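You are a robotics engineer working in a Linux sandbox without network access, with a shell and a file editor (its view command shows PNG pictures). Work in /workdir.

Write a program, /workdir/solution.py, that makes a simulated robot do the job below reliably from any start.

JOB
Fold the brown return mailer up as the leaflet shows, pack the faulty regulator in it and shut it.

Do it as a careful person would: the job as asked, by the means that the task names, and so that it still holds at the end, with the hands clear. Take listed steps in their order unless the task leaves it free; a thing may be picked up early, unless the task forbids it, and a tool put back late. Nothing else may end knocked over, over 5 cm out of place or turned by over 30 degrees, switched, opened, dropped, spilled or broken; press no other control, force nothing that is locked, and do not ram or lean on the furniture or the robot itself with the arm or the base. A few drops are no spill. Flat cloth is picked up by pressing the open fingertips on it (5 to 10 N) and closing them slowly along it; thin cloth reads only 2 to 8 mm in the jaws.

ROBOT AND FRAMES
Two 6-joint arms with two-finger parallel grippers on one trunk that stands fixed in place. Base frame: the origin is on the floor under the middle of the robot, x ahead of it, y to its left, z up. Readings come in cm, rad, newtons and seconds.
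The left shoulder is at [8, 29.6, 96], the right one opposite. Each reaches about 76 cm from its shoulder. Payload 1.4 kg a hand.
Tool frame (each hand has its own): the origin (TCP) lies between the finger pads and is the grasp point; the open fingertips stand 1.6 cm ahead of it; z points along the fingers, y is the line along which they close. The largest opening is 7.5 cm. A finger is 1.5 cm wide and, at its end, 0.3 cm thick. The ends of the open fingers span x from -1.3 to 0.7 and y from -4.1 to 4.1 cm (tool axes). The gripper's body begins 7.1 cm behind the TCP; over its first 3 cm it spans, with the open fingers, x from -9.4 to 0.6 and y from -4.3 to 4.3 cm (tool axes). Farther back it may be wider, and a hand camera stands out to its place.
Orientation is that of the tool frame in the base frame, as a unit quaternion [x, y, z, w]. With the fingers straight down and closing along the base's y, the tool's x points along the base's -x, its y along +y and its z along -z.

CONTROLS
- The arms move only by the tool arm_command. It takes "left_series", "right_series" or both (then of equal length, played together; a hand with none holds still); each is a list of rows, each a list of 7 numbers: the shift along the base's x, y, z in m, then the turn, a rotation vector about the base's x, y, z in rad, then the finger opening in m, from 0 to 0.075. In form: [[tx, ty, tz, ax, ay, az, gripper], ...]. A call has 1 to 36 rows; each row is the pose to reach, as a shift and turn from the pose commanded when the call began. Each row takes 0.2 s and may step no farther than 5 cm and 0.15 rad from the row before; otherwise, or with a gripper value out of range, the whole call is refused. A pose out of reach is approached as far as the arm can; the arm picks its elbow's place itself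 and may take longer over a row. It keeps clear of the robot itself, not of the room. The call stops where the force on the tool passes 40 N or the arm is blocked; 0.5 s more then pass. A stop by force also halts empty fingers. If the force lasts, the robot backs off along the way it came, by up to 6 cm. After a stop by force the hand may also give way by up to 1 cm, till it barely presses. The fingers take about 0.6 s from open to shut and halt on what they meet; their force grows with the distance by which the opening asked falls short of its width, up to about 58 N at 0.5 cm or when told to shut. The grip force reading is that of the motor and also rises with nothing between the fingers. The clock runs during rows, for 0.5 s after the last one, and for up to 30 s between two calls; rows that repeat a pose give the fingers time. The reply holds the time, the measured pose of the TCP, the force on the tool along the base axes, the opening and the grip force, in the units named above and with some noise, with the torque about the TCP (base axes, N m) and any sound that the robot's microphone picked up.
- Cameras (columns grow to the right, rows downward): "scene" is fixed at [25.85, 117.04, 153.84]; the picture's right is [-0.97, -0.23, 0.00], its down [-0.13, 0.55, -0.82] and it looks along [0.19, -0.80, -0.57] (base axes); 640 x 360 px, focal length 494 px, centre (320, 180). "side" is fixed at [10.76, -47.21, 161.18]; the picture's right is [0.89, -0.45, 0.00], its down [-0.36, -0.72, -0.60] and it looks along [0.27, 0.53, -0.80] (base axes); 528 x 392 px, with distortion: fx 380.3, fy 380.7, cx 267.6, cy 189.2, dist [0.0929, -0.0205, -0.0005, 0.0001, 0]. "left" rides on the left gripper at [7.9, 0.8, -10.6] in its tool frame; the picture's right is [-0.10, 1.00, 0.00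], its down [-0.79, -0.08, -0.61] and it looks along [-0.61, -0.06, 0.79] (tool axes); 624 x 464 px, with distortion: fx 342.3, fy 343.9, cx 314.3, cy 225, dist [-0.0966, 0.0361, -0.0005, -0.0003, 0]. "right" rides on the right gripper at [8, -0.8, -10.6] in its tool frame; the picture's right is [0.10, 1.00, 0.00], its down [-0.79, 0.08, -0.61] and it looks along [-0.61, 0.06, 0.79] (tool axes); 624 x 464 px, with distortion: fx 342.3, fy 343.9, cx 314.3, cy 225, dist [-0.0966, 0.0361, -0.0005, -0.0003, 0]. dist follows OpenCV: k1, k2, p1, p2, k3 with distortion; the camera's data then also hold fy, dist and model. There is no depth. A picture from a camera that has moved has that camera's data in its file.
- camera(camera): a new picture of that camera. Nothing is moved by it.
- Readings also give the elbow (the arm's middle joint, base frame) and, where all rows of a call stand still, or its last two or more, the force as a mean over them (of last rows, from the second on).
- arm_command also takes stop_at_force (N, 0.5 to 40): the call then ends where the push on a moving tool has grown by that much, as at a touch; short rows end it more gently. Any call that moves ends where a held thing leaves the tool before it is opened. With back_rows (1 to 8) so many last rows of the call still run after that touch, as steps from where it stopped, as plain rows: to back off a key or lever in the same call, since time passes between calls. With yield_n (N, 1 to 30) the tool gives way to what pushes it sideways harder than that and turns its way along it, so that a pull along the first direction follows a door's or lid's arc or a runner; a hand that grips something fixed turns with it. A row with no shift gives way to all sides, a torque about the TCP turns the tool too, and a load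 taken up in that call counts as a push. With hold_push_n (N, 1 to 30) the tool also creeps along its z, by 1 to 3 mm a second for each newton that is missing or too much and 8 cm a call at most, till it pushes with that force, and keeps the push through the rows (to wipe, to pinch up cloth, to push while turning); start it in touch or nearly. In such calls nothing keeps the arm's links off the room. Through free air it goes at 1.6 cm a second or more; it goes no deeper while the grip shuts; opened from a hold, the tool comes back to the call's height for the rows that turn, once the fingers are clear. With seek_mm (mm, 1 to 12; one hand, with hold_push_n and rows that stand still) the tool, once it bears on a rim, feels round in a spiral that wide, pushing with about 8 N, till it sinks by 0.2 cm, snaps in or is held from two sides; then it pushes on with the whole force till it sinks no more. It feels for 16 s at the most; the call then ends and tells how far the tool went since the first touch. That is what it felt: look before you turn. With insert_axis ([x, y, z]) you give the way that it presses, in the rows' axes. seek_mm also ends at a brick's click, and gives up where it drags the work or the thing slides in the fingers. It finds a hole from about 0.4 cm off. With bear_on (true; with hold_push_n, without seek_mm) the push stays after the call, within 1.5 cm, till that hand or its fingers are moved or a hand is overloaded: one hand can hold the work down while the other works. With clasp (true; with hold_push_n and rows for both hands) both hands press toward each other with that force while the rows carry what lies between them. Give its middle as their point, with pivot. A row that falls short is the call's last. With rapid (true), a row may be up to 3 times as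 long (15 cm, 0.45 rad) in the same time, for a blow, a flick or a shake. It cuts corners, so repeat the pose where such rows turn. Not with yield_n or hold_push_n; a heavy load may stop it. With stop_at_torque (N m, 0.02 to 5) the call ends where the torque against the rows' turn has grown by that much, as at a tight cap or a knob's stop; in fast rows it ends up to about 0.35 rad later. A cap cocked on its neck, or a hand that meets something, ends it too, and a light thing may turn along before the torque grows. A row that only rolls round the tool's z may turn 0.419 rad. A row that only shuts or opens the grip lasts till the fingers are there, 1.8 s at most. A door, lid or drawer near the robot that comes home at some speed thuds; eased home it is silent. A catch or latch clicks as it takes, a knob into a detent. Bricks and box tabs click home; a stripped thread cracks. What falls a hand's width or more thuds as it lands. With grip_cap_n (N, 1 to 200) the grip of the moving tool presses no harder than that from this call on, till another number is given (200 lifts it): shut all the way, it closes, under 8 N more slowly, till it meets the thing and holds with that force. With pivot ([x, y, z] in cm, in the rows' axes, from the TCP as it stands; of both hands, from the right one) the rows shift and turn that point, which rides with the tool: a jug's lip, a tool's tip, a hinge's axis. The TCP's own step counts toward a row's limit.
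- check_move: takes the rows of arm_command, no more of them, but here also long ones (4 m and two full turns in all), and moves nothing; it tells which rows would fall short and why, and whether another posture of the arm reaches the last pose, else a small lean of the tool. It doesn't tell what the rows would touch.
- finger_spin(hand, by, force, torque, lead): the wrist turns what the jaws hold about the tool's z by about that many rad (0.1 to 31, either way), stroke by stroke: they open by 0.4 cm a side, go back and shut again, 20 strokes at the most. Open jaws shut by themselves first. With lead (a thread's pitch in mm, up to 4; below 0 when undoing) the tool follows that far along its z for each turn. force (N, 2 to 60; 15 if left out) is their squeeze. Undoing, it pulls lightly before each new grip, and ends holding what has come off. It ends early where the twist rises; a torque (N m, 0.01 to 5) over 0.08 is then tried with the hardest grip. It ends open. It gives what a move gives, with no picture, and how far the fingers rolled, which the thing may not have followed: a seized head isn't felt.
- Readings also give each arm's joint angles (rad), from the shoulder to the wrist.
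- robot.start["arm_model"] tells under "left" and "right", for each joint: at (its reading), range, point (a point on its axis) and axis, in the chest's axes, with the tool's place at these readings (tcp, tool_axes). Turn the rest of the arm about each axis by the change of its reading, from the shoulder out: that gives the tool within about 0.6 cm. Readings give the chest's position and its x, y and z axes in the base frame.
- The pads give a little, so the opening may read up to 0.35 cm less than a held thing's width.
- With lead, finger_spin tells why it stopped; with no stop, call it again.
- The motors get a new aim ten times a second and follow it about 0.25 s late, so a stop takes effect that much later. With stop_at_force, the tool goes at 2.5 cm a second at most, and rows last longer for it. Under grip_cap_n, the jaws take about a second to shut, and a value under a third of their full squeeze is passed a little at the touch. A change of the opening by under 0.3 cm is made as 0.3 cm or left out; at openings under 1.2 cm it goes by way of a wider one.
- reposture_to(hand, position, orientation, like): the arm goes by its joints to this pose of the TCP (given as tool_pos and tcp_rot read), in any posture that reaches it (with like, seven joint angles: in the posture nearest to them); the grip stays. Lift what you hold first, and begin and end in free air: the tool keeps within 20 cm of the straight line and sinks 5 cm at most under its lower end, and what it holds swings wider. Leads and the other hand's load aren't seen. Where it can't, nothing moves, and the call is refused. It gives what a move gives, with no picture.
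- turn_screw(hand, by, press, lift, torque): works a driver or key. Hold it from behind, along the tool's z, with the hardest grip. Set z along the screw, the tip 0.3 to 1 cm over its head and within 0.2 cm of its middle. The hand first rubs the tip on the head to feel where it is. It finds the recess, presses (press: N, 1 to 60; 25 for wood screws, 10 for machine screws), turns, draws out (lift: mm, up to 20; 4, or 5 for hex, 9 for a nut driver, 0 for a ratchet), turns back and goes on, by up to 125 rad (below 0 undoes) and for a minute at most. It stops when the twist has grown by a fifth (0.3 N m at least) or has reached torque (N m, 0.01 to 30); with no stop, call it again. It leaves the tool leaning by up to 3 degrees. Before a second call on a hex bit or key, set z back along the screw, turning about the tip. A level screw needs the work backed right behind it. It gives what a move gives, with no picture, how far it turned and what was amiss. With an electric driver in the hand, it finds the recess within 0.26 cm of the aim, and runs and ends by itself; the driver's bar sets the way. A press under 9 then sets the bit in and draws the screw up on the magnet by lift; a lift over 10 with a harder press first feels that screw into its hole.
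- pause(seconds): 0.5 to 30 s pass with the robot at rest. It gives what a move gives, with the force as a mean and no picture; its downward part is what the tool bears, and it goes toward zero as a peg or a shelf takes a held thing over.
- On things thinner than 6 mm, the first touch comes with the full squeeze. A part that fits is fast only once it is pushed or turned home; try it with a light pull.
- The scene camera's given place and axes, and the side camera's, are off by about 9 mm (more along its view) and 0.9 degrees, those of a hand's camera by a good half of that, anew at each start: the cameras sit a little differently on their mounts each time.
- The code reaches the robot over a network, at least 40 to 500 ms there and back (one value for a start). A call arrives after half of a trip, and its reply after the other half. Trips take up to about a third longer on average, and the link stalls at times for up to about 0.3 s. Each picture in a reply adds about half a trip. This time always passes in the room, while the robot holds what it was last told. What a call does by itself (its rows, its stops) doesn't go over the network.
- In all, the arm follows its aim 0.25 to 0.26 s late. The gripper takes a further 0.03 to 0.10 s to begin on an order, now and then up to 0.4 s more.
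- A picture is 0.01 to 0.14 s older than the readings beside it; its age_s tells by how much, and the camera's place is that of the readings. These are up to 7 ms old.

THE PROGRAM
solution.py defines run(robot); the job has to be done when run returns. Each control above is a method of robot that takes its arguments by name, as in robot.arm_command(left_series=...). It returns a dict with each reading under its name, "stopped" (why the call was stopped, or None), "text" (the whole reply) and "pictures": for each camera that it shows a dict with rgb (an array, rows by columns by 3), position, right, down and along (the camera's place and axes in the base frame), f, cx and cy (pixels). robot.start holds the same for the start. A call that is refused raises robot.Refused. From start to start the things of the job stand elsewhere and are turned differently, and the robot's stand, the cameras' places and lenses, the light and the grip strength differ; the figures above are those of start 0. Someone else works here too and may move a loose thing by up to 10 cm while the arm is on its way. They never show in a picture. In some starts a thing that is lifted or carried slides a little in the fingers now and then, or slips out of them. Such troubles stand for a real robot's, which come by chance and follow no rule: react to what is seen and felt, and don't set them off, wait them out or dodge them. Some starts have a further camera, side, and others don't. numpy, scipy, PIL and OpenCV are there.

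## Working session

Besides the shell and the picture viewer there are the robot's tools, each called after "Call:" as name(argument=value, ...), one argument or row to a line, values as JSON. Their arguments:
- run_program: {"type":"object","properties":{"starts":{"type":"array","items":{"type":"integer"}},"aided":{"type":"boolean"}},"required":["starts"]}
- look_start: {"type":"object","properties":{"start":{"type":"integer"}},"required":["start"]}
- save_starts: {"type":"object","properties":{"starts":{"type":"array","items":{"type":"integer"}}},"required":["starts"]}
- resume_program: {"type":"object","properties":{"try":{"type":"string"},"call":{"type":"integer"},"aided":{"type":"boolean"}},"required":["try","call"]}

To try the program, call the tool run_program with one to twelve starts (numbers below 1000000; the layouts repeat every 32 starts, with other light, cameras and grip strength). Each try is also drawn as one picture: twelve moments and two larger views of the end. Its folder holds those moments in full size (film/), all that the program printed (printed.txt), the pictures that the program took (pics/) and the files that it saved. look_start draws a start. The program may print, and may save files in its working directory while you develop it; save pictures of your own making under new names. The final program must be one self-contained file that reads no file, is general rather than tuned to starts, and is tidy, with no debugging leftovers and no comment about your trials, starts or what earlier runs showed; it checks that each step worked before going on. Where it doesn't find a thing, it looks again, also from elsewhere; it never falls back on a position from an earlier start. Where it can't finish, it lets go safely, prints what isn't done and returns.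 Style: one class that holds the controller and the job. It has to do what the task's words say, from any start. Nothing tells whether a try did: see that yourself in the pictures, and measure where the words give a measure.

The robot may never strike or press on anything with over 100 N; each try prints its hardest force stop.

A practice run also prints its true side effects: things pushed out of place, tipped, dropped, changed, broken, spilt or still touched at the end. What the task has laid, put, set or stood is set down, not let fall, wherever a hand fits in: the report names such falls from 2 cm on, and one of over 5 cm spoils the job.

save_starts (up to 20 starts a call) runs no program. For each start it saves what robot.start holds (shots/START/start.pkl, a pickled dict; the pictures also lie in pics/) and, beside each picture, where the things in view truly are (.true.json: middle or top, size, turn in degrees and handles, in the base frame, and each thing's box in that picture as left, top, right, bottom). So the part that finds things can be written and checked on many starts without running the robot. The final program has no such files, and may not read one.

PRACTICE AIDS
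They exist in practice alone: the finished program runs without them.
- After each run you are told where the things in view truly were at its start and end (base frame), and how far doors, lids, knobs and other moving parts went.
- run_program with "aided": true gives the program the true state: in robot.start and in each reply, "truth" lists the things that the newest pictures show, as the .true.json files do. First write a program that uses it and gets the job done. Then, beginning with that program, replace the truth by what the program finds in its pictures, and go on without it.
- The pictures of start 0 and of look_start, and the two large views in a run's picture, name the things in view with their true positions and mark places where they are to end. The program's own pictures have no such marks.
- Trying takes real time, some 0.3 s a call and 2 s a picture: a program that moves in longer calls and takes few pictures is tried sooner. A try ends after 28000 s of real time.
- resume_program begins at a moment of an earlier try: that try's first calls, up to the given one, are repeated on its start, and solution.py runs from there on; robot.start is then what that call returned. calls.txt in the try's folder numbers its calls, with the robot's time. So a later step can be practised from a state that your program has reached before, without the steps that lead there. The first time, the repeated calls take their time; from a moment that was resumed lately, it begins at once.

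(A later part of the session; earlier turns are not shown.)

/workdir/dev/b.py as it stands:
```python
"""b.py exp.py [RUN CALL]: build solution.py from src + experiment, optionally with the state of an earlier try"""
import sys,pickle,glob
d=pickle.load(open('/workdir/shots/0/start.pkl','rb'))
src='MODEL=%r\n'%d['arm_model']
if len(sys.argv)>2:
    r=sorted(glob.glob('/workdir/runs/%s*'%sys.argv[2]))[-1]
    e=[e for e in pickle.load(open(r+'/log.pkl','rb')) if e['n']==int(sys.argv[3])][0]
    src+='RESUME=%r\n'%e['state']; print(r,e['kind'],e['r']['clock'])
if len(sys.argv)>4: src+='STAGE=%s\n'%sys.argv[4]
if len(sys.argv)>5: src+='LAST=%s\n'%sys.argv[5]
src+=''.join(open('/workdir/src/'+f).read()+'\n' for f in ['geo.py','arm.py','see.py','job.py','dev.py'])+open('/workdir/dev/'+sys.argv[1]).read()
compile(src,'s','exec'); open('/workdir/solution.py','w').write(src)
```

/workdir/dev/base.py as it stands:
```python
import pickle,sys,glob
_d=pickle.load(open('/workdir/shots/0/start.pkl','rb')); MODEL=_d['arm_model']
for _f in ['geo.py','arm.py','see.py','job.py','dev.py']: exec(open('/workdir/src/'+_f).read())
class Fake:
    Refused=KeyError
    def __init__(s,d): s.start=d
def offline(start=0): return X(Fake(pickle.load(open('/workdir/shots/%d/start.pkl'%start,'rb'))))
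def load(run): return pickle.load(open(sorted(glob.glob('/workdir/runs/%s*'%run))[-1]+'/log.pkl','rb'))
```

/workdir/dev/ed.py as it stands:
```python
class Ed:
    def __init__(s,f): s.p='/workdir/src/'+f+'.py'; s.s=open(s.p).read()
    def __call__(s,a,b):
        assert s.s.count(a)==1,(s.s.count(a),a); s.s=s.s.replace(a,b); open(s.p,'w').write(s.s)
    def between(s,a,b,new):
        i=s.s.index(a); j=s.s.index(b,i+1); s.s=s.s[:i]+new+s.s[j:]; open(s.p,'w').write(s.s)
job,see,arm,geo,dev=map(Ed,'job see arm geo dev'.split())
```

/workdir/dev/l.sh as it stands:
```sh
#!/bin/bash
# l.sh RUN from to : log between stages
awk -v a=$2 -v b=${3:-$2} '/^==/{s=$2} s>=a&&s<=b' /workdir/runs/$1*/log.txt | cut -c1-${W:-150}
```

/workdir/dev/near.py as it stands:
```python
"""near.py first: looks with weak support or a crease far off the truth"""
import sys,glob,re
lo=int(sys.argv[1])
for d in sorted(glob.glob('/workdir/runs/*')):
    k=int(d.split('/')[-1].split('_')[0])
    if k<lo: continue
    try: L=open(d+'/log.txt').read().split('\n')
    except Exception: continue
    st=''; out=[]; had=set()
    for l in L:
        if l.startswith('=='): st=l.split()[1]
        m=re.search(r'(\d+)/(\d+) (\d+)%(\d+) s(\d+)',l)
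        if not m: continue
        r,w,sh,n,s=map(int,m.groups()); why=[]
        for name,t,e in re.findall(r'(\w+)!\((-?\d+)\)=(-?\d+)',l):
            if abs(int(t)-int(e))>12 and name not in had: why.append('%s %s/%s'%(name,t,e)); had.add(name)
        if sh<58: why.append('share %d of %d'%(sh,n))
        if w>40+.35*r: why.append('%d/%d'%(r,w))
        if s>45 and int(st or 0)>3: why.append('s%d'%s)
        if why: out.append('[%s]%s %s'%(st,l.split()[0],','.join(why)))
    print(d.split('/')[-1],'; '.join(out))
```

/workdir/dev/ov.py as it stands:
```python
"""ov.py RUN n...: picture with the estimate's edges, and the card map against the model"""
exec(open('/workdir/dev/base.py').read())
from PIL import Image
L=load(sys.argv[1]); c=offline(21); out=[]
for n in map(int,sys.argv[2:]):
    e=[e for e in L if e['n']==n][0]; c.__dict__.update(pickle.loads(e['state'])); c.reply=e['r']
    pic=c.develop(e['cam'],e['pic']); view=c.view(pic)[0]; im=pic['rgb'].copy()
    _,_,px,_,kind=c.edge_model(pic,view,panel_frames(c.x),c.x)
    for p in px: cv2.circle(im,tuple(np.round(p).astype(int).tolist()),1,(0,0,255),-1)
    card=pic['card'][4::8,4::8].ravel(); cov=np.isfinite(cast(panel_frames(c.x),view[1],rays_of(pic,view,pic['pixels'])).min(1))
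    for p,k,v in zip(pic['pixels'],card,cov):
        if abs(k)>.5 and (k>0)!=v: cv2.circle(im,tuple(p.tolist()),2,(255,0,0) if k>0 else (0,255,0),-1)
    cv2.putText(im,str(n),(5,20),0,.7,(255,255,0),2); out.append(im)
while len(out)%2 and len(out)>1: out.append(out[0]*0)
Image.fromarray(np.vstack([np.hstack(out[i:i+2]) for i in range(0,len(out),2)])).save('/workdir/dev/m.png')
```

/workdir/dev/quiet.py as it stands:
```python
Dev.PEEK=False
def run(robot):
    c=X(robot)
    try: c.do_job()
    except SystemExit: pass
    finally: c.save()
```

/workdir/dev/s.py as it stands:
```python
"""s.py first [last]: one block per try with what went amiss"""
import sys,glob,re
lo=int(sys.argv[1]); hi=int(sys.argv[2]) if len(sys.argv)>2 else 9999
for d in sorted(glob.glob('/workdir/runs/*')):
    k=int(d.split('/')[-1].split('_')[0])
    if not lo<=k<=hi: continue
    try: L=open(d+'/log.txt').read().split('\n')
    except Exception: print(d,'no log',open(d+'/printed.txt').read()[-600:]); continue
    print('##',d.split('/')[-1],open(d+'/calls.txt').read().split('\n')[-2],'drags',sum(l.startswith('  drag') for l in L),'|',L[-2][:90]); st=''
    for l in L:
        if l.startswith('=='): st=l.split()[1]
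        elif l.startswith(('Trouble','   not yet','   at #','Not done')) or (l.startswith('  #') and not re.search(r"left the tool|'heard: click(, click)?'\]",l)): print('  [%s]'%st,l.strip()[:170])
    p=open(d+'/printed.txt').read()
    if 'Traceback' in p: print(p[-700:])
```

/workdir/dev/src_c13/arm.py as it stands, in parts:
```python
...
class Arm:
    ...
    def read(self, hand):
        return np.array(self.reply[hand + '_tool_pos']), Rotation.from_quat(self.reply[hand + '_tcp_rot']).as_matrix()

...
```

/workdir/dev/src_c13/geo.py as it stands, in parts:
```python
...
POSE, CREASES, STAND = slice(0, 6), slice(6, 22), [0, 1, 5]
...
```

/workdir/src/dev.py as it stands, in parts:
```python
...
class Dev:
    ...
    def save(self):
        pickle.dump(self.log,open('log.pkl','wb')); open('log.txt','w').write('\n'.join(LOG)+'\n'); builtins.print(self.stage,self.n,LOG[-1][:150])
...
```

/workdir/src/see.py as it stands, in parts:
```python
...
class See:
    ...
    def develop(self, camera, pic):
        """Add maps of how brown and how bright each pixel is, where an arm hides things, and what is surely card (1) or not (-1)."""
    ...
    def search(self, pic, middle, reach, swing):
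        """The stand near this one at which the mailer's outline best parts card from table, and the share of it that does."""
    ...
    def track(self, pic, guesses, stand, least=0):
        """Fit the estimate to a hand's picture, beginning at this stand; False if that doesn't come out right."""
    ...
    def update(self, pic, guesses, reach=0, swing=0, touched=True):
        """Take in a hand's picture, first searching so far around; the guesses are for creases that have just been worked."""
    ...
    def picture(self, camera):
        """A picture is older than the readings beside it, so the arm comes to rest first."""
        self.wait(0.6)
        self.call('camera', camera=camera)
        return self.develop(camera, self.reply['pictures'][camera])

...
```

Call:
run_program(
  starts=[96,97,98,99,100,101],
  aided=true,
)

```text
start 96: the program ran to its end; ended at 1003 s after 378 calls; force stops 0; side effects: none; picture: runs/104_start96/film.png
truly, at the start (base frame, cm): brown return mailer middle [43.1, 24.0, 74.1], turned 34.0 degrees; faulty regulator middle [49.6, -11.9, 76.0], turned -152.0 degrees; brown return mailer inside top [42.8, 24.4, 74.3], turned 34.0 degrees; brown return mailer back wall middle [38.4, 30.9, 74.1], turned to -0.0 degrees (shut 90.0, open 0.0); brown return mailer lid middle [33.8, 37.6, 74.1], turned to -0.0 degrees (shut 90.0, open 0.0); brown return mailer left back ear middle [29.0, 24.3, 74.1], turned to 0.0 degrees (shut 90.0, open 0.0); brown return mailer left lid wing middle [25.4, 32.0, 74.1], turned to 0.0 degrees (shut 90.0, open 0.0); brown return mailer left outer wall middle [33.1, 17.3, 74.1], turned to -0.0 degrees (shut 90.0, open 0.0); brown return mailer tuck flap middle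 [29.4, 44.0, 74.1], turned to -0.0 degrees (shut 90.0, open 0.0); brown return mailer left wall top middle [30.7, 15.6, 74.1], turned to 0.0 degrees (shut 90.0, open 0.0); brown return mailer right lid wing middle [42.1, 43.4, 74.1], turned to 0.0 degrees (shut 90.0, open 0.0); brown return mailer right back ear middle [47.9, 37.2, 74.1], turned to 0.0 degrees (shut 90.0, open 0.0); brown return mailer left inner wall middle [28.2, 13.9, 74.1], turned to 0.0 degrees (shut 90.0, open 0.0); brown return mailer front wall middle [47.7, 17.2, 74.1], turned to 0.0 degrees (shut 90.0, open 0.0); brown return mailer right outer wall middle [53.0, 30.8, 74.1], turned to -0.0 degrees (shut 90.0, open 0.0); brown return mailer left front ear middle [38.2, 10.8, 74.1], turned to -0.0 degrees (shut 90.0, open 0.0)
truly, at the end (base frame, cm): brown return mailer middle [41.0, 10.2, 74.1], turned -90.0 degrees; brown return mailer inside top [41.4, 10.2, 74.3], turned -90.0 degrees; brown return mailer left wall top middle [41.0, 19.3, 79.4], turned to 92.2 degrees (shut 90.0, open 0.0); brown return mailer left front ear middle [37.8, 19.3, 76.7], turned to 89.5 degrees (shut 90.0, open 0.0); brown return mailer left outer wall middle [41.0, 19.6, 76.8], turned to 89.5 degrees (shut 90.0, open 0.0); brown return mailer left inner wall middle [41.0, 18.9, 76.8], turned to 87.1 degrees (shut 90.0, open 0.0); brown return mailer left lid wing middle [41.0, 18.3, 77.3], turned to 93.0 degrees (shut 90.0, open 0.0); brown return mailer left back ear middle [44.2, 19.2, 76.6], turned to 89.5 degrees (shut 90.0, open 0.0); brown return mailer front wall middle [35.3, 10.3, 76.8], turned to 89.1 degrees (shut 90.0, open 0.0); brown return mailer tuck flap middle [35.6, 10.3, 76.7],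 turned to 88.5 degrees (shut 90.0, open 0.0); brown return mailer lid middle [41.0, 10.2, 79.2], turned to 91.0 degrees (shut 90.0, open 0.0); regulator tray middle [49.9, -11.7, 74.7], turned -152.0 degrees; brown return mailer back wall middle [46.6, 10.2, 76.8], turned to 91.4 degrees (shut 90.0, open 0.0)
truly, parts that move: brown return mailer back wall turns from 90 (shut) to 0 (open) degrees: -0 at the start, -0.1 to 150.2 on the way, 91.4 at the end; brown return mailer lid turns from 90 (shut) to 0 (open) degrees: -0 at the start, -8.8 to 91 on the way, 91 at the end; brown return mailer left back ear turns from 90 (shut) to 0 (open) degrees: 0 at the start, -42.7 to 157.1 on the way, 89.5 at the end; brown return mailer left lid wing turns from 90 (shut) to 0 (open) degrees: 0 at the start, 0 to 156.1 on the way, 93 at the end; brown return mailer left outer wall turns from 90 (shut) to 0 (open) degrees: -0 at the start, -0.1 to 90.5 on the way, 89.5 at the end; brown return mailer tuck flap turns from 90 (shut) to 0 (open) degrees: -0 at the start, -0 to 110.7 on the way, 88.5 at the end; brown return mailer left wall top turns from 90 (shut) to 0 (open) degrees: 0 at the start, 0 to 98.2 on the way, 92.2 at the end; brown return mailer right lid wing turns from 90 (shut) to 0 (open) degrees: 0 at the start, 0 to 154 on the way, 91.7 at the end
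20 378 The regulator is packed and the mailer is shut.

start 97: the program ran to its end; ended at 1147 s after 443 calls; force stops 1, the hardest at 41 N; side effects: none; picture: runs/104_start97/film.png
truly, at the start (base frame, cm): brown return mailer middle [46.9, 2.6, 74.1], turned -99.0 degrees; faulty regulator middle [52.4, -25.3, 76.0], turned 57.0 degrees; brown return mailer inside top [47.3, 2.6, 74.3], turned -99.0 degrees; brown return mailer left inner wall middle [49.7, 20.3, 74.1], turned to 0.0 degrees (shut 90.0, open 0.0); brown return mailer left front ear middle [40.6, 15.2, 74.1], turned to -0.0 degrees (shut 90.0, open 0.0); brown return mailer left wall top middle [49.3, 17.4, 74.1], turned to 0.0 degrees (shut 90.0, open 0.0); regulator tray middle [52.2, -25.6, 74.7], turned 57.0 degrees; brown return mailer left outer wall middle [48.8, 14.5, 74.1], turned to -0.0 degrees (shut 90.0, open 0.0)
truly, at the end (base frame, cm): brown return mailer middle [40.4, 10.9, 74.1], turned -88.0 degrees; faulty regulator middle [41.2, 11.1, 75.9], turned 93.0 degrees; brown return mailer inside top [40.8, 10.9, 74.3], turned -88.0 degrees; brown return mailer left wall top middle [40.0, 19.9, 79.4], turned to 92.1 degrees (shut 90.0, open 0.0); brown return mailer left front ear middle [36.8, 19.8, 76.7], turned to 89.5 degrees (shut 90.0, open 0.0); brown return mailer left outer wall middle [40.0, 20.3, 76.8], turned to 89.5 degrees (shut 90.0, open 0.0); brown return mailer left inner wall middle [40.0, 19.6, 76.8], turned to 87.1 degrees (shut 90.0, open 0.0); brown return mailer left lid wing middle [40.0, 19.1, 77.3], turned to 91.4 degrees (shut 90.0, open 0.0); regulator tray middle [52.2, -25.6, 74.7], turned 57.0 degrees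; brown return mailer left back ear middle [43.1, 20.1, 76.6], turned to 89.5 degrees (shut 90.0, open 0.0); brown return mailer lid middle [40.4, 10.9, 79.2], turned to 91.0 degrees (shut 90.0, open 0.0); brown return mailer front wall middle [34.7, 10.7, 76.8], turned to 89.1 degrees (shut 90.0, open 0.0); brown return mailer tuck flap middle [35.0, 10.7, 76.7], turned to 88.5 degrees (shut 90.0, open 0.0); brown return mailer back wall middle [46.0, 11.2, 76.8], turned to 91.4 degrees (shut 90.0, open 0.0)
truly, parts that move: brown return mailer left inner wall turns from 90 (shut) to 0 (open) degrees: 0 at the start, 0 to 110.2 on the way, 87.1 at the end; brown return mailer left front ear turns from 90 (shut) to 0 (open) degrees: -0 at the start, -0 to 166.4 on the way, 89.5 at the end; brown return mailer left wall top turns from 90 (shut) to 0 (open) degrees: 0 at the start, -0.2 to 98.2 on the way, 92.1 at the end; brown return mailer left outer wall turns from 90 (shut) to 0 (open) degrees: -0 at the start, -0.3 to 90.5 on the way, 89.5 at the end; brown return mailer front wall turns from 90 (shut) to 0 (open) degrees: 0 at the start, 0 to 92.4 on the way, 89.1 at the end; brown return mailer back wall turns from 90 (shut) to 0 (open) degrees: -0 at the start, -0.2 to 153 on the way, 91.4 at the end; brown return mailer left back ear turns from 90 (shut) to 0 (open) degrees: 0 at the start, -53.2 to 143.7 on the way, 89.5 at the end; brown return mailer right front ear turns from 90 (shut) to 0 (open) degrees: -0 at the start, -0 to 154.1 on the way, 89.5 at the end
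20 443 The regulator is packed and the mailer is shut.

start 98: the program ran to its end; ended at 1119 s after 420 calls; force stops 0; side effects: none; picture: runs/104_start98/film.png
truly, at the start (base frame, cm): brown return mailer middle [40.7, 15.7, 74.1], turned -67.0 degrees; faulty regulator middle [46.0, -15.9, 76.0], turned 87.0 degrees; brown return mailer inside top [41.1, 15.8, 74.3], turned -67.0 degrees; brown return mailer left front ear middle [28.7, 22.9, 74.1], turned to -0.0 degrees (shut 90.0, open 0.0); brown return mailer left outer wall middle [36.0, 26.7, 74.1], turned to -0.0 degrees (shut 90.0, open 0.0); brown return mailer left wall top middle [34.8, 29.4, 74.1], turned to 0.0 degrees (shut 90.0, open 0.0); brown return mailer left inner wall middle [33.6, 32.1, 74.1], turned to 0.0 degrees (shut 90.0, open 0.0); brown return mailer front wall middle [33.1, 12.4, 74.1], turned to 0.0 degrees (shut 90.0, open 0.0); brown return mailer left back ear middle [43.7, 29.4, 74.1], turned to 0.0 degrees (shut 90.0, open 0.0); brown return mailer back wall middle [48.4, 18.9, 74.1], turned to -0.0 degrees (shut 90.0, open 0.0); brown return mailer left lid wing middle [51.9, 31.5, 74.1], turned to 0.0 degrees (shut 90.0, open 0.0); brown return mailer right front ear middle [37.8, 1.9, 74.1], turned to -0.0 degrees (shut 90.0, open 0.0); brown return mailer right outer wall middle [45.5, 4.6, 74.1], turned to -0.0 degrees (shut 90.0, open 0.0); brown return mailer lid middle [55.8, 22.2, 74.1], turned to -0.0 degrees (shut 90.0, open 0.0); regulator tray middle [46.0, -16.3, 74.7], turned 87.0 degrees; brown return mailer right back ear middle [52.8, 8.4, 74.1], turned to 0.0 degrees (shut 90.0, open 0.0)
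truly, at the end (base frame, cm): brown return mailer middle [39.5, 12.6, 74.1], turned -87.0 degrees; faulty regulator middle [40.0, 12.9, 75.9], turned 95.0 degrees; brown return mailer inside top [39.9, 12.6, 74.3], turned -87.0 degrees; brown return mailer left wall top middle [39.0, 21.6, 79.4], turned to 92.1 degrees (shut 90.0, open 0.0); brown return mailer left front ear middle [35.8, 21.4, 76.7], turned to 89.5 degrees (shut 90.0, open 0.0); brown return mailer left outer wall middle [38.9, 21.9, 76.8], turned to 89.5 degrees (shut 90.0, open 0.0); brown return mailer left inner wall middle [39.0, 21.2, 76.8], turned to 87.2 degrees (shut 90.0, open 0.0); brown return mailer left lid wing middle [39.0, 20.7, 77.3], turned to 93.2 degrees (shut 90.0, open 0.0); brown return mailer left back ear middle [42.1, 21.7, 76.6], turned to 89.5 degrees (shut 90.0, open 0.0); regulator tray middle [46.0, -16.3, 74.7], turned 87.0 degrees; brown return mailer lid middle [39.5, 12.6, 79.2], turned to 91.0 degrees (shut 90.0, open 0.0); brown return mailer front wall middle [33.8, 12.3, 76.8], turned to 89.1 degrees (shut 90.0, open 0.0); brown return mailer tuck flap middle [34.1, 12.3, 76.7], turned to 88.5 degrees (shut 90.0, open 0.0); brown return mailer back wall middle [45.0, 12.9, 76.8], turned to 91.3 degrees (shut 90.0, open 0.0)
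truly, parts that move: brown return mailer left front ear turns from 90 (shut) to 0 (open) degrees: -0 at the start, -0 to 166 on the way, 89.5 at the end; brown return mailer left outer wall turns from 90 (shut) to 0 (open) degrees: -0 at the start, -0 to 90.5 on the way, 89.5 at the end; brown return mailer left wall top turns from 90 (shut) to 0 (open) degrees: 0 at the start, 0 to 98.2 on the way, 92.1 at the end; brown return mailer left inner wall turns from 90 (shut) to 0 (open) degrees: 0 at the start, 0 to 106.9 on the way, 87.2 at the end; brown return mailer front wall turns from 90 (shut) to 0 (open) degrees: 0 at the start, 0 to 91.4 on the way, 89.1 at the end; brown return mailer left back ear turns from 90 (shut) to 0 (open) degrees: 0 at the start, -47.6 to 146.8 on the way, 89.5 at the end; brown return mailer back wall turns from 90 (shut) to 0 (open) degrees: -0 at the start, -0 to 151.4 on the way, 91.3 at the end; brown return mailer left lid wing turns from 90 (shut) to 0 (open) degrees: 0 at the start, 0 to 156.5 on the way, 93.2 at the end
20 420 The regulator is packed and the mailer is shut.

start 99: the program ran to its end; ended at 1148 s after 426 calls; force stops 0; side effects: none; picture: runs/104_start99/film.png
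truly, at the start (base frame, cm): brown return mailer middle [47.6, 12.7, 74.1], turned -100.0 degrees; faulty regulator middle [58.3, -19.7, 76.0], turned 89.0 degrees; brown return mailer inside top [48.0, 12.6, 74.3], turned -100.0 degrees; brown return mailer front wall middle [39.5, 14.1, 74.1], turned to 0.0 degrees (shut 90.0, open 0.0); brown return mailer left front ear middle [41.6, 25.4, 74.1], turned to -0.0 degrees (shut 90.0, open 0.0); brown return mailer right front ear middle [37.6, 2.8, 74.1], turned to -0.0 degrees (shut 90.0, open 0.0); brown return mailer left outer wall middle [49.7, 24.5, 74.1], turned to -0.0 degrees (shut 90.0, open 0.0); brown return mailer left wall top middle [50.2, 27.4, 74.1], turned to 0.0 degrees (shut 90.0, open 0.0); brown return mailer right outer wall middle [45.6, 0.8, 74.1], turned to -0.0 degrees (shut 90.0, open 0.0); brown return mailer left inner wall middle [50.7, 30.3, 74.1], turned to 0.0 degrees (shut 90.0, open 0.0); brown return mailer right wall top middle [45.1, -2.1, 74.1], turned to 0.0 degrees (shut 90.0, open 0.0); brown return mailer right inner wall middle [44.6, -5.0, 74.1], turned to 0.0 degrees (shut 90.0, open 0.0); brown return mailer back wall middle [55.8, 11.2, 74.1], turned to -0.0 degrees (shut 90.0, open 0.0); brown return mailer left back ear middle [57.7, 22.6, 74.1], turned to 0.0 degrees (shut 90.0, open 0.0); brown return mailer right back ear middle [53.7, 0.0, 74.1], turned to 0.0 degrees (shut 90.0, open 0.0)
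truly, at the end (base frame, cm): brown return mailer middle [40.7, 10.0, 74.1], turned -92.0 degrees; faulty regulator middle [41.3, 10.2, 75.9], turned 90.0 degrees; brown return mailer inside top [41.1, 10.0, 74.3], turned -92.0 degrees; brown return mailer left wall top middle [41.0, 19.1, 79.5], turned to 88.4 degrees (shut 90.0, open 0.0); brown return mailer left front ear middle [37.8, 19.2, 76.7], turned to 89.5 degrees (shut 90.0, open 0.0); brown return mailer left outer wall middle [41.0, 19.4, 76.8], turned to 89.5 degrees (shut 90.0, open 0.0); brown return mailer left inner wall middle [41.0, 18.7, 76.9], turned to 90.8 degrees (shut 90.0, open 0.0); brown return mailer left lid wing middle [41.0, 18.1, 77.3], turned to 95.2 degrees (shut 90.0, open 0.0); brown return mailer left back ear middle [44.1, 18.9, 76.6], turned to 89.5 degrees (shut 90.0, open 0.0); brown return mailer front wall middle [35.0, 10.3, 76.8], turned to 89.1 degrees (shut 90.0, open 0.0); brown return mailer tuck flap middle [35.3, 10.2, 76.7], turned to 88.4 degrees (shut 90.0, open 0.0); brown return mailer lid middle [40.7, 10.0, 79.2], turned to 91.1 degrees (shut 90.0, open 0.0); regulator tray middle [58.3, -20.1, 74.7], turned 89.0 degrees; brown return mailer back wall middle [46.2, 9.8, 76.8], turned to 91.3 degrees (shut 90.0, open 0.0)
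truly, parts that move: brown return mailer front wall turns from 90 (shut) to 0 (open) degrees: 0 at the start, 0 to 95.6 on the way, 89.1 at the end; brown return mailer left front ear turns from 90 (shut) to 0 (open) degrees: -0 at the start, -0 to 162.2 on the way, 89.5 at the end; brown return mailer right front ear turns from 90 (shut) to 0 (open) degrees: -0 at the start, -0 to 156.1 on the way, 89.5 at the end; brown return mailer left outer wall turns from 90 (shut) to 0 (open) degrees: -0 at the start, -0.2 to 90.5 on the way, 89.5 at the end; brown return mailer left wall top turns from 90 (shut) to 0 (open) degrees: 0 at the start, 0 to 98.2 on the way, 88.4 at the end; brown return mailer right outer wall turns from 90 (shut) to 0 (open) degrees: -0 at the start, -0 to 90.5 on the way, 89.5 at the end; brown return mailer left inner wall turns from 90 (shut) to 0 (open) degrees: 0 at the start, 0 to 109 on the way, 90.8 at the end; brown return mailer right wall top turns from 90 (shut) to 0 (open) degrees: 0 at the start, -0.2 to 98.3 on the way, 92.7 at the end
20 426 The regulator is packed and the mailer is shut.

start 100: the program ran to its end; ended at 1034 s after 369 calls; force stops 0; side effects: none; picture: runs/104_start100/film.png
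truly, at the start (base frame, cm): brown return mailer middle [41.2, 6.1, 74.1], turned 28.0 degrees; faulty regulator middle [38.2, -22.0, 76.0], turned -94.0 degrees; brown return mailer inside top [41.0, 6.4, 74.3], turned 28.0 degrees; brown return mailer left back ear middle [27.3, 8.0, 74.1], turned to 0.0 degrees (shut 90.0, open 0.0); regulator tray middle [38.2, -21.6, 74.7], turned -94.0 degrees; brown return mailer back wall middle [37.3, 13.4, 74.1], turned to -0.0 degrees (shut 90.0, open 0.0); brown return mailer left outer wall middle [30.6, 0.5, 74.1], turned to -0.0 degrees (shut 90.0, open 0.0); brown return mailer left lid wing middle [24.5, 16.0, 74.1], turned to 0.0 degrees (shut 90.0, open 0.0); brown return mailer left front ear middle [34.9, -6.5, 74.1], turned to -0.0 degrees (shut 90.0, open 0.0); brown return mailer left wall top middle [28.0, -0.9, 74.1], turned to 0.0 degrees (shut 90.0, open 0.0); brown return mailer lid middle [33.5, 20.6, 74.1], turned to -0.0 degrees (shut 90.0, open 0.0); brown return mailer left inner wall middle [25.4, -2.3, 74.1], turned to 0.0 degrees (shut 90.0, open 0.0); brown return mailer front wall middle [45.1, -1.2, 74.1], turned to 0.0 degrees (shut 90.0, open 0.0); brown return mailer tuck flap middle [29.9, 27.5, 74.1], turned to -0.0 degrees (shut 90.0, open 0.0); brown return mailer right back ear middle [47.5, 18.7, 74.1], turned to 0.0 degrees (shut 90.0, open 0.0); brown return mailer right lid wing middle [42.4, 25.5, 74.1], turned to 0.0 degrees (shut 90.0, open 0.0)
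truly, at the end (base frame, cm): brown return mailer middle [40.1, 12.4, 74.1], turned -89.0 degrees; faulty regulator middle [40.6, 11.7, 75.9], turned -88.0 degrees; brown return mailer inside top [40.5, 12.4, 74.3], turned -89.0 degrees; regulator tray middle [38.2, -21.6, 74.7], turned -94.0 degrees; brown return mailer left wall top middle [39.9, 21.4, 79.4], turned to 92.4 degrees (shut 90.0, open 0.0); brown return mailer left front ear middle [36.7, 21.3, 76.7], turned to 89.5 degrees (shut 90.0, open 0.0); brown return mailer left outer wall middle [39.9, 21.7, 76.8], turned to 89.5 degrees (shut 90.0, open 0.0); brown return mailer left inner wall middle [39.9, 21.0, 76.8], turned to 86.9 degrees (shut 90.0, open 0.0); brown return mailer left lid wing middle [39.9, 20.4, 77.3], turned to 93.5 degrees (shut 90.0, open 0.0); brown return mailer left back ear middle [43.0, 21.4, 76.6], turned to 89.5 degrees (shut 90.0, open 0.0); brown return mailer lid middle [40.2, 12.4, 79.2], turned to 91.1 degrees (shut 90.0, open 0.0); brown return mailer front wall middle [34.4, 12.2, 76.8], turned to 89.2 degrees (shut 90.0, open 0.0); brown return mailer tuck flap middle [34.7, 12.2, 76.7], turned to 88.4 degrees (shut 90.0, open 0.0); brown return mailer back wall middle [45.7, 12.5, 76.8], turned to 91.3 degrees (shut 90.0, open 0.0)
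truly, parts that move: brown return mailer left back ear turns from 90 (shut) to 0 (open) degrees: 0 at the start, -48.3 to 149.5 on the way, 89.5 at the end; brown return mailer back wall turns from 90 (shut) to 0 (open) degrees: -0 at the start, -0.1 to 151.6 on the way, 91.3 at the end; brown return mailer left outer wall turns from 90 (shut) to 0 (open) degrees: -0 at the start, -0 to 90.5 on the way, 89.5 at the end; brown return mailer left lid wing turns from 90 (shut) to 0 (open) degrees: 0 at the start, 0 to 156.9 on the way, 93.5 at the end; brown return mailer left front ear turns from 90 (shut) to 0 (open) degrees: -0 at the start, -0 to 165.5 on the way, 89.5 at the end; brown return mailer left wall top turns from 90 (shut) to 0 (open) degrees: 0 at the start, 0 to 99 on the way, 92.4 at the end; brown return mailer lid turns from 90 (shut) to 0 (open) degrees: -0 at the start, -7.5 to 91.1 on the way, 91.1 at the end; brown return mailer left inner wall turns from 90 (shut) to 0 (open) degrees: 0 at the start, 0 to 111.3 on the way, 86.9 at the end
20 369 The regulator is packed and the mailer is shut.

start 101: the program ran to its end; ended at 978 s after 371 calls; force stops 0; side effects: none; picture: runs/104_start101/film.png
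truly, at the start (base frame, cm): brown return mailer middle [49.9, 13.5, 74.1], turned 62.0 degrees; faulty regulator middle [49.7, -15.7, 76.0], turned 0.0 degrees; brown return mailer inside top [49.5, 13.7, 74.3], turned 62.0 degrees; brown return mailer left lid wing middle [30.5, 12.5, 74.1], turned to 0.0 degrees (shut 90.0, open 0.0); brown return mailer lid middle [35.4, 21.3, 74.1], turned to -0.0 degrees (shut 90.0, open 0.0); brown return mailer tuck flap middle [28.6, 25.0, 74.1], turned to -0.0 degrees (shut 90.0, open 0.0); brown return mailer left back ear middle [37.2, 7.3, 74.1], turned to 0.0 degrees (shut 90.0, open 0.0); brown return mailer back wall middle [42.6, 17.5, 74.1], turned to -0.0 degrees (shut 90.0, open 0.0); brown return mailer right lid wing middle [40.1, 30.3, 74.1], turned to 0.0 degrees (shut 90.0, open 0.0); brown return mailer left outer wall middle [44.2, 3.0, 74.1], turned to -0.0 degrees (shut 90.0, open 0.0); brown return mailer left wall top middle [42.8, 0.3, 74.1], turned to 0.0 degrees (shut 90.0, open 0.0); brown return mailer right back ear middle [48.1, 27.5, 74.1], turned to 0.0 degrees (shut 90.0, open 0.0); brown return mailer left inner wall middle [41.4, -2.3, 74.1], turned to 0.0 degrees (shut 90.0, open 0.0); brown return mailer right outer wall middle [55.6, 24.1, 74.1], turned to -0.0 degrees (shut 90.0, open 0.0); brown return mailer left front ear middle [51.6, -0.4, 74.1], turned to -0.0 degrees (shut 90.0, open 0.0); brown return mailer front wall middle [57.2, 9.6, 74.1], turned to 0.0 degrees (shut 90.0, open 0.0)
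truly, at the end (base frame, cm): brown return mailer middle [40.5, 11.6, 74.1], turned -88.0 degrees; brown return mailer inside top [40.9, 11.6, 74.3], turned -88.0 degrees; brown return mailer left wall top middle [40.1, 20.6, 79.4], turned to 92.1 degrees (shut 90.0, open 0.0); brown return mailer left front ear middle [36.9, 20.5, 76.7], turned to 89.5 degrees (shut 90.0, open 0.0); brown return mailer left outer wall middle [40.1, 21.0, 76.8], turned to 89.5 degrees (shut 90.0, open 0.0); brown return mailer left inner wall middle [40.2, 20.3, 76.8], turned to 87.2 degrees (shut 90.0, open 0.0); brown return mailer left lid wing middle [40.2, 19.9, 77.3], turned to 88.8 degrees (shut 90.0, open 0.0); brown return mailer left back ear middle [43.3, 20.7, 76.6], turned to 89.5 degrees (shut 90.0, open 0.0); regulator tray middle [49.3, -15.7, 74.7], turned 0.0 degrees; brown return mailer lid middle [40.5, 11.6, 79.2], turned to 91.1 degrees (shut 90.0, open 0.0); brown return mailer front wall middle [34.8, 11.4, 76.8], turned to 89.2 degrees (shut 90.0, open 0.0); brown return mailer tuck flap middle [35.1, 11.4, 76.7], turned to 88.4 degrees (shut 90.0, open 0.0); brown return mailer back wall middle [46.1, 11.8, 76.8], turned to 91.3 degrees (shut 90.0, open 0.0)
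truly, parts that move: brown return mailer left lid wing turns from 90 (shut) to 0 (open) degrees: 0 at the start, 0 to 154.8 on the way, 88.8 at the end; brown return mailer lid turns from 90 (shut) to 0 (open) degrees: -0 at the start, -11 to 91.1 on the way, 91.1 at the end; brown return mailer tuck flap turns from 90 (shut) to 0 (open) degrees: -0 at the start, -0 to 119.3 on the way, 88.4 at the end; brown return mailer left back ear turns from 90 (shut) to 0 (open) degrees: 0 at the start, -52.7 to 145.9 on the way, 89.5 at the end; brown return mailer back wall turns from 90 (shut) to 0 (open) degrees: -0 at the start, -0 to 152.9 on the way, 91.3 at the end; brown return mailer right lid wing turns from 90 (shut) to 0 (open) degrees: 0 at the start, 0 to 153.1 on the way, 90.9 at the end; brown return mailer left outer wall turns from 90 (shut) to 0 (open) degrees: -0 at the start, -0.1 to 90.5 on the way, 89.5 at the end; brown return mailer left wall top turns from 90 (shut) to 0 (open) degrees: 0 at the start, 0 to 98.6 on the way, 92.1 at the end
20 371 The regulator is packed and the mailer is shut.
```

```bash
cd /workdir && python3 dev/s.py 104; python3 dev/near.py 104
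```

```text
## 104_start100 369 1034.1 s arm_command drags 1 | The regulator is packed and the mailer is shut.
## 104_start101 371 978.3 s arm_command drags 1 | The regulator is packed and the mailer is shut.
## 104_start96 378 1002.5 s arm_command drags 1 | The regulator is packed and the mailer is shut.
  [4] not yet folding the crease "tuck" [8]
## 104_start97 443 1146.6 s arm_command drags 6 | The regulator is packed and the mailer is shut.
  [13] #305 ['heard: click, click', 'stopped in row 3 (left hand): the force on the tool passed its limit at 41 N (the readings are from after the ']
  [13] Trouble while rolling in a side wall: stopped in row 3 (left hand): the force on the tool passed its limit at 41 N (the readings are from after the stop); the commanded p
  [13] at #305 <lambda>>lock_side>roll_in>move>go
## 104_start98 420 1118.5 s arm_command drags 5 | The regulator is packed and the mailer is shut.
## 104_start99 426 1147.9 s arm_command drags 5 | The regulator is packed and the mailer is shut.
  [19] not yet folding the crease "wingL" [77]
104_start100 
104_start101 
104_start96 
104_start97 [6]#159 share 57 of 73; [10]#228 share 52 of 376; [12]#277 611/466; [13]#292 share 51 of 320; [13]#320 topL 80/60,innerL 99/86; [19]#420 share 56 of 389
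104_start98 
104_start99 
```

```bash
cd /workdir && ls runs | tail -8 && bash dev/l.sh 103_start93 7 8 | cut -c1-200; bash dev/l.sh 104_start97 10 13 | cut -c1-200; python3 dev/ov.py 103_start93 166 170 254 && cp dev/m.png dev/m1.png; python3 dev/ov.py 104_start97 228 277 292 320
```

```text
103_start94
103_start95
104_start100
104_start101
104_start96
104_start97
104_start98
104_start99
== 7 folding the crease "front" 148
#151 l (39.5 15.6 1) err(0.6 2.1 2.6)  |  562/8 96%237 s2 
   pinch 0.2
   plan right front tilt 4 margin 0.60 gap -2.2 19 27
#155 r (39.3 15.5 1) err(0.3 2.1 2.1)  |  604/5 95%222 s3 
   plan right front tilt 4 margin 0.58 gap -2.3 19 27
   pinch 0.22
#166 r (39.5 15.6 2) err(-0.1 -0.8 2.0) front 50 back 85 | front!(50)=64 back!(85)=92 541/54 44%191 s11 
== 8 folding the crease "frontearR" 166
#170 l (39.7 15.9 2) err(0.1 -0.5 2.3)  | front!(50)=65 back!(85)=92 692/106 45%187 s18 
   pinch 0.26
#176 r (43.8 11.1 -82) err(0.2 2.2 2.5) front 87 |  666/61 81%263 s33 f0.20
#179 r (44.2 11.1 -82) err(0.6 2.2 2.8)  |  324/34 81%354 s13 
#184 r (44.0 11.2 -83) err(0.4 2.3 2.1) frontearR 96 | frontearR=95 742/128 78%447 s4 
== 10 folding the crease "frontearL" 216
#219 l (43.8 9.8 -85) err(-0.2 0.3 -0.1) front 54 | front=56 844/47 66%228 s12 
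#223 r (43.8 9.7 -85) err(-0.2 0.2 -0.3)  |  760/23 82%228 s4 
   pinch 0.23
#228 l (43.9 9.7 -85) err(-0.1 0.2 0.0) front 89 |  446/102 52%376 s4 f0.26
#231 l (44.1 9.6 -86) err(0.1 0.1 -0.1)  |  438/5 88%296 s4 
#236 l (44.2 9.7 -85) err(0.2 0.2 0.2) frontearL 99 | frontearL=97 857/24 85%367 s5 
== 11 folding the crease "backearL" 236
#239 l (43.9 9.8 -86) err(-0.1 0.3 -0.0)  |  230/22 79%157 s3 
#244 l (44.1 9.7 -86) err(0.1 0.2 -0.1) back 75 backearL 85 | back=76 backearL=86 1016/17 86%273 s4 
== 12 rolling in a side wall 244
#247 r (45.0 9.7 -84) err(-0.4 0.1 -0.1) front 54 | front=55 1327/64 78%281 s13 
#251 l (45.1 9.6 -83) err(-0.3 0.0 0.2)  |  505/13 75%178 s2 
   pinch 0.24
#256 r (42.6 10.6 -84) err(-0.1 0.1 0.2) front 89 back 78 |  524/58 75%336 s8 f0.34
#259 r (42.7 10.8 -84) err(0.0 0.3 0.2)  |  241/3 87%215 s5 
#265 r (42.9 10.7 -84) err(0.2 0.2 0.6) back 92 |  527/14 92%269 s11 
  #273 ['heard: click, click']
#277 r (42.4 10.7 -85) err(-0.0 0.4 0.2) outerR 90 topR 80 innerR 99 | topR!(80)=90 innerR!(99)=90 611/466 83%194 s8 
== 13 rolling in a side wall 280
#283 l (42.4 10.7 -85) err(0.0 0.4 0.3) topR 93 innerR 86 | front=90 363/27 73%259 s5 
#287 r (42.5 10.2 -85) err(0.1 -0.1 0.1)  |  565/11 92%165 s7 
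   pinch 0.23
#292 l (42.4 10.3 -85) err(0.0 0.0 0.1)  |  322/45 51%320 s3 f0.26
#295 l (42.5 10.6 -85) err(0.0 0.3 -0.4)  |  439/4 91%283 s6 
  #305 ['heard: click, click', 'stopped in row 3 (left hand): the force on the tool passed its limit at 41 N (the readings are from after the ']
Trouble while rolling in a side wall: stopped in row 3 (left hand): the force on the tool passed its limit at 41 N (the readings are from after the st
   at #305 <lambda>>lock_side>roll_in>move>go
#311 r (42.2 10.9 -84) err(0.3 -0.1 -0.2) topL 80 innerL 99 frontearL 90 | front=90 topL!(80)=89 innerL!(99)=90 frontearL!(90)=97 718/62 83%295 s14 
#316 l (42.0 11.2 -84) err(0.1 0.2 0.1) outerL 90 backearL 90 | outerL=89 topL!(80)=92 innerL!(99)=87 frontearL!(90)=97 411/18 76%406 s4 f0.49
#320 l (41.9 11.1 -84) err(-0.0 0.1 0.3)  | outerL=89 topL!(80)=60 innerL!(99)=86 frontearL!(90)=97 482/144 64%514 s2 f0.52
#323 l (41.8 11.1 -84) err(-0.1 0.1 0.1)  | topL!(80)=60 innerL!(99)=88 frontearL!(90)=97 1083/5 92%272 s3 
```

View /workdir/dev/m1.png

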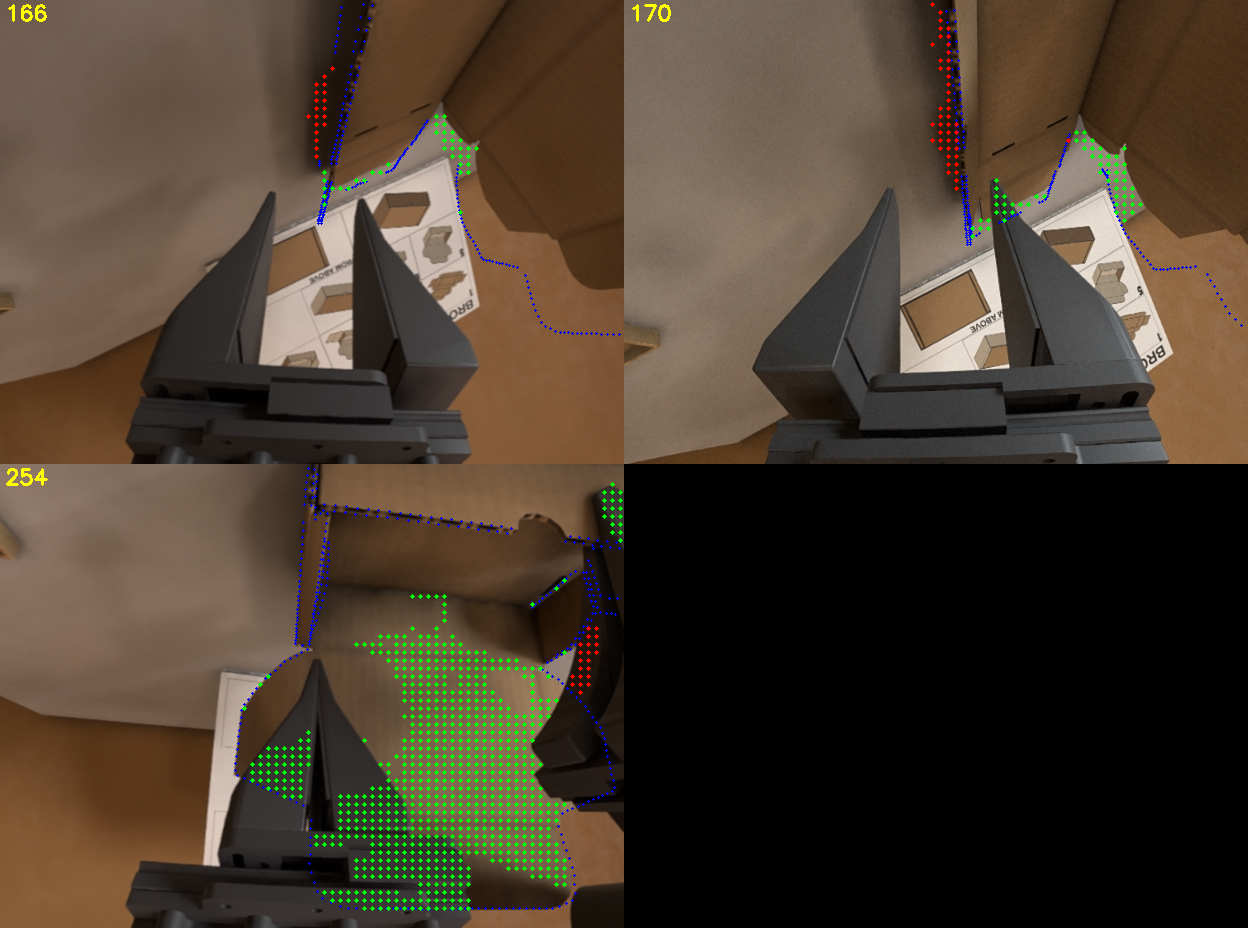

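View /workdir/dev/m.png

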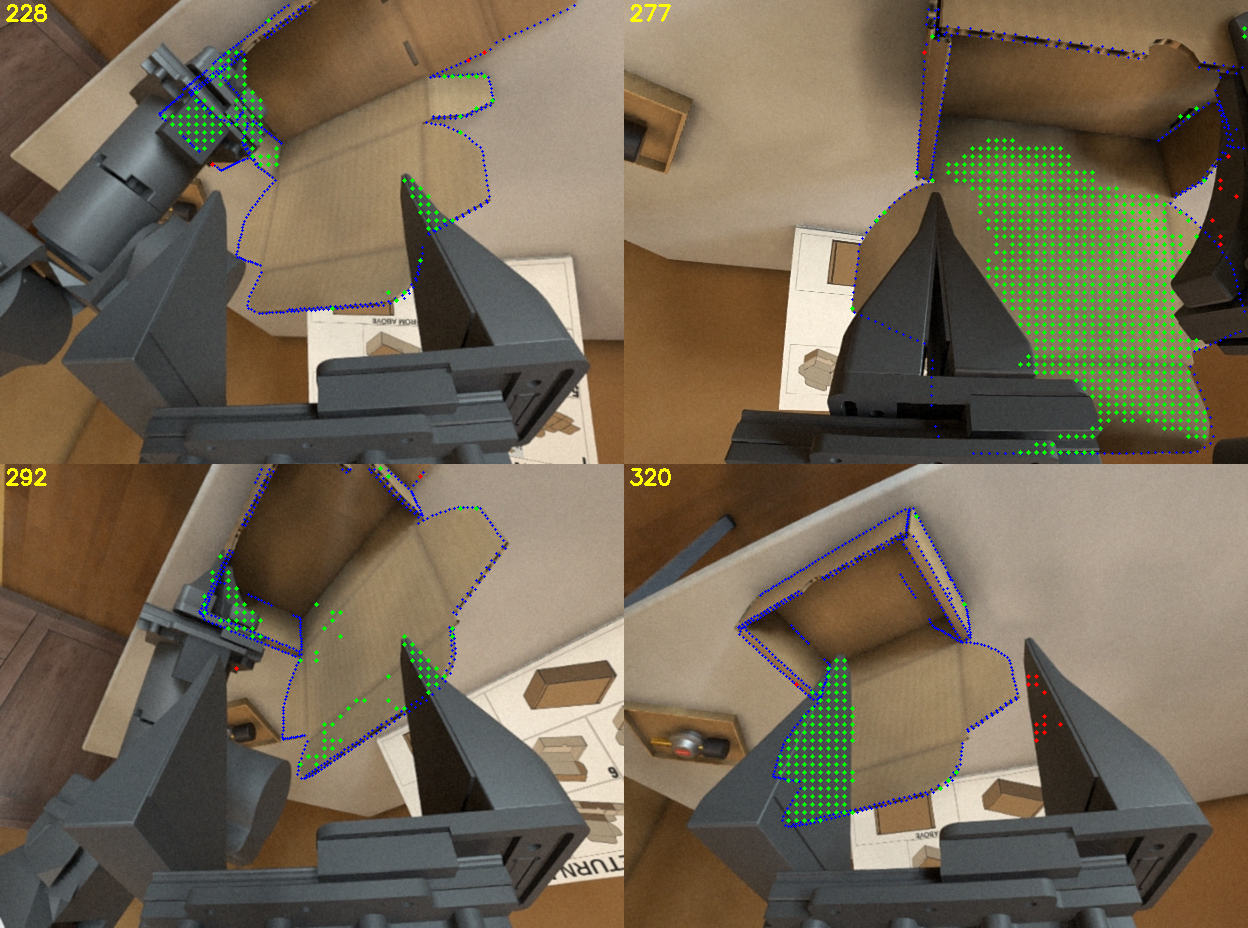

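```bash
cd /workdir && cat > /tmp/h.py <<'E'
exec(open('/workdir/dev/base.py').read())
from PIL import Image
c=offline(21); out=[]
for run,ns in (('104_start97',(228,292,320)),('103_start93',(170,254)),('103_start89',(192,)),('101_start84',(252,257)),('102_start85',(170,)),('104_start100',(200,)),('104_start99',(200,300))):
    L=load(run)
    for n in ns:
        e=[e for e in L if e['n']>=n and e['kind']=='pic'][0]; c.__dict__.update(pickle.loads(e['state'])); c.reply=e['r']
        pic=c.develop(e['cam'],e['pic']); im=pic['rgb'].copy()
        m=(pic['brown']<-0.14)&(pic['bright']<-0.2)
        m=cv2.morphologyEx(m.astype(np.uint8),cv2.MORPH_OPEN,np.ones((7,7),np.uint8))>0
        im[m&(pic['hidden']==0)]=(0,255,0); im[pic['hidden']>0]=im[pic['hidden']>0]*.5+(0,0,120)
        out.append(cv2.resize(im,None,fx=.5,fy=.5))
    del L
Image.fromarray(np.vstack([np.hstack(out[i:i+4]) for i in range(0,12,4)])).save('/workdir/dev/m.png')
E
python3 /tmp/h.py
```

```text
(no output)
```

View /workdir/dev/m.png

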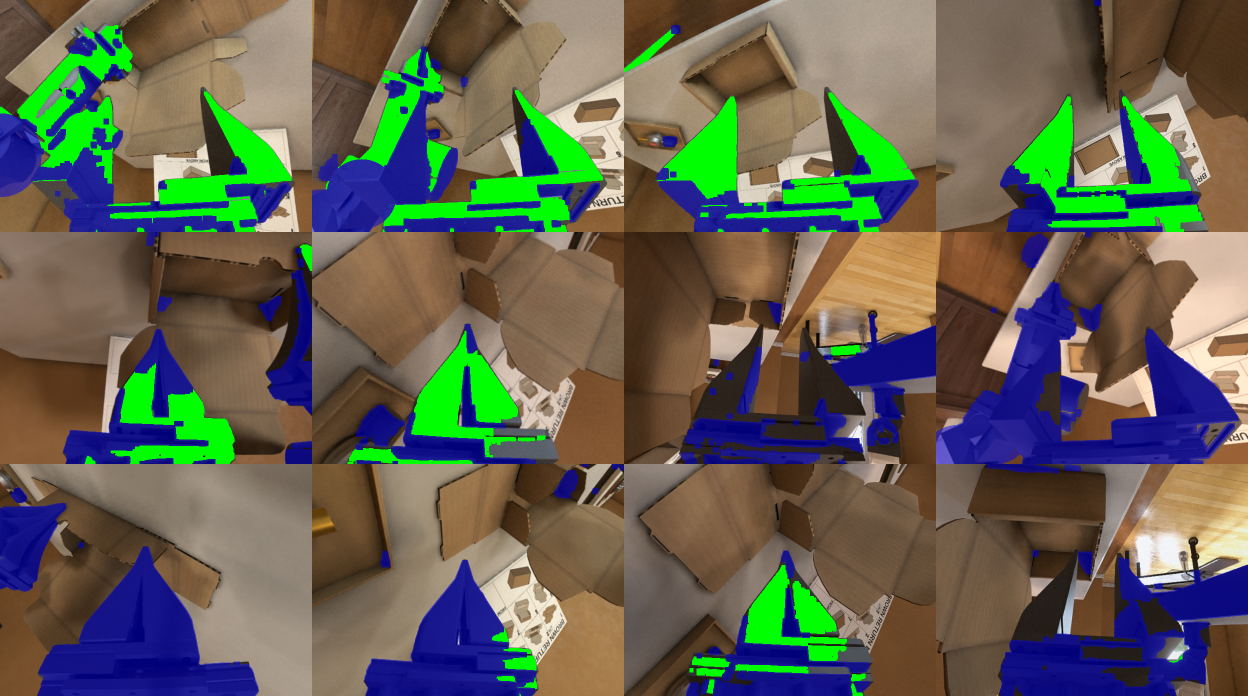

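```bash
cd /workdir && cat > /tmp/e.py <<'E'
exec(open('/workdir/dev/ed.py').read())
see("hidden = ((bright < -0.72) & (brown < 0.18)) | (bright < -1.45)","hidden = ((bright < -0.2) & (brown < -0.14)) | ((bright < -0.72) & (brown < 0.18)) | (bright < -1.45)")
see('''        """Fit the estimate to a hand's picture, beginning at this stand; False if that doesn't come out right."""''',
    '''        """The share of edges that show (0 if it doesn't come out right) and the estimate, as fitted from this stand on."""''')
see('''        self.x, self.P = (x, np.linalg.inv(information)) if good else before
        return good
''','''        self.x, self.P = before
        return share * good, x, np.linalg.inv(information)
''')
see.between("        if not reach and self.track(","    def picture(",'''        share, x, P = (0, None, None) if reach else self.track(pic, guesses, self.x[STAND])
        if share < 0.62:
            stand, score = self.search(pic, self.x[STAND], reach or 12, swing or 32)
            self.found = stand * (1, 1, 57.3), score  # DEV
            if score > (0.3 if swing > 90 else 0.1):
                seen = self.seen, self.surprise  # DEV
                other = self.track(pic, guesses, stand, 150)
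                if other[0] <= share + 0.08: self.seen, self.surprise = seen if share else (self.seen, self.surprise)  # DEV
                if other[0] > share + 0.08:
                    share, x, P = other
        if share:
            self.x, self.P = x, P
        return share > 0

''')
E
python3 /tmp/e.py; grep -n "self.track(" src/*.py | cut -c1-150; python3 dev/b.py quiet.py 103_start93 148 7 8
```

```text
src/see.py:321:        share, x, P = (0, None, None) if reach else self.track(pic, guesses, self.x[STAND])
src/see.py:327:                other = self.track(pic, guesses, stand, 150)
/workdir/runs/103_start93 pic 363.9
```

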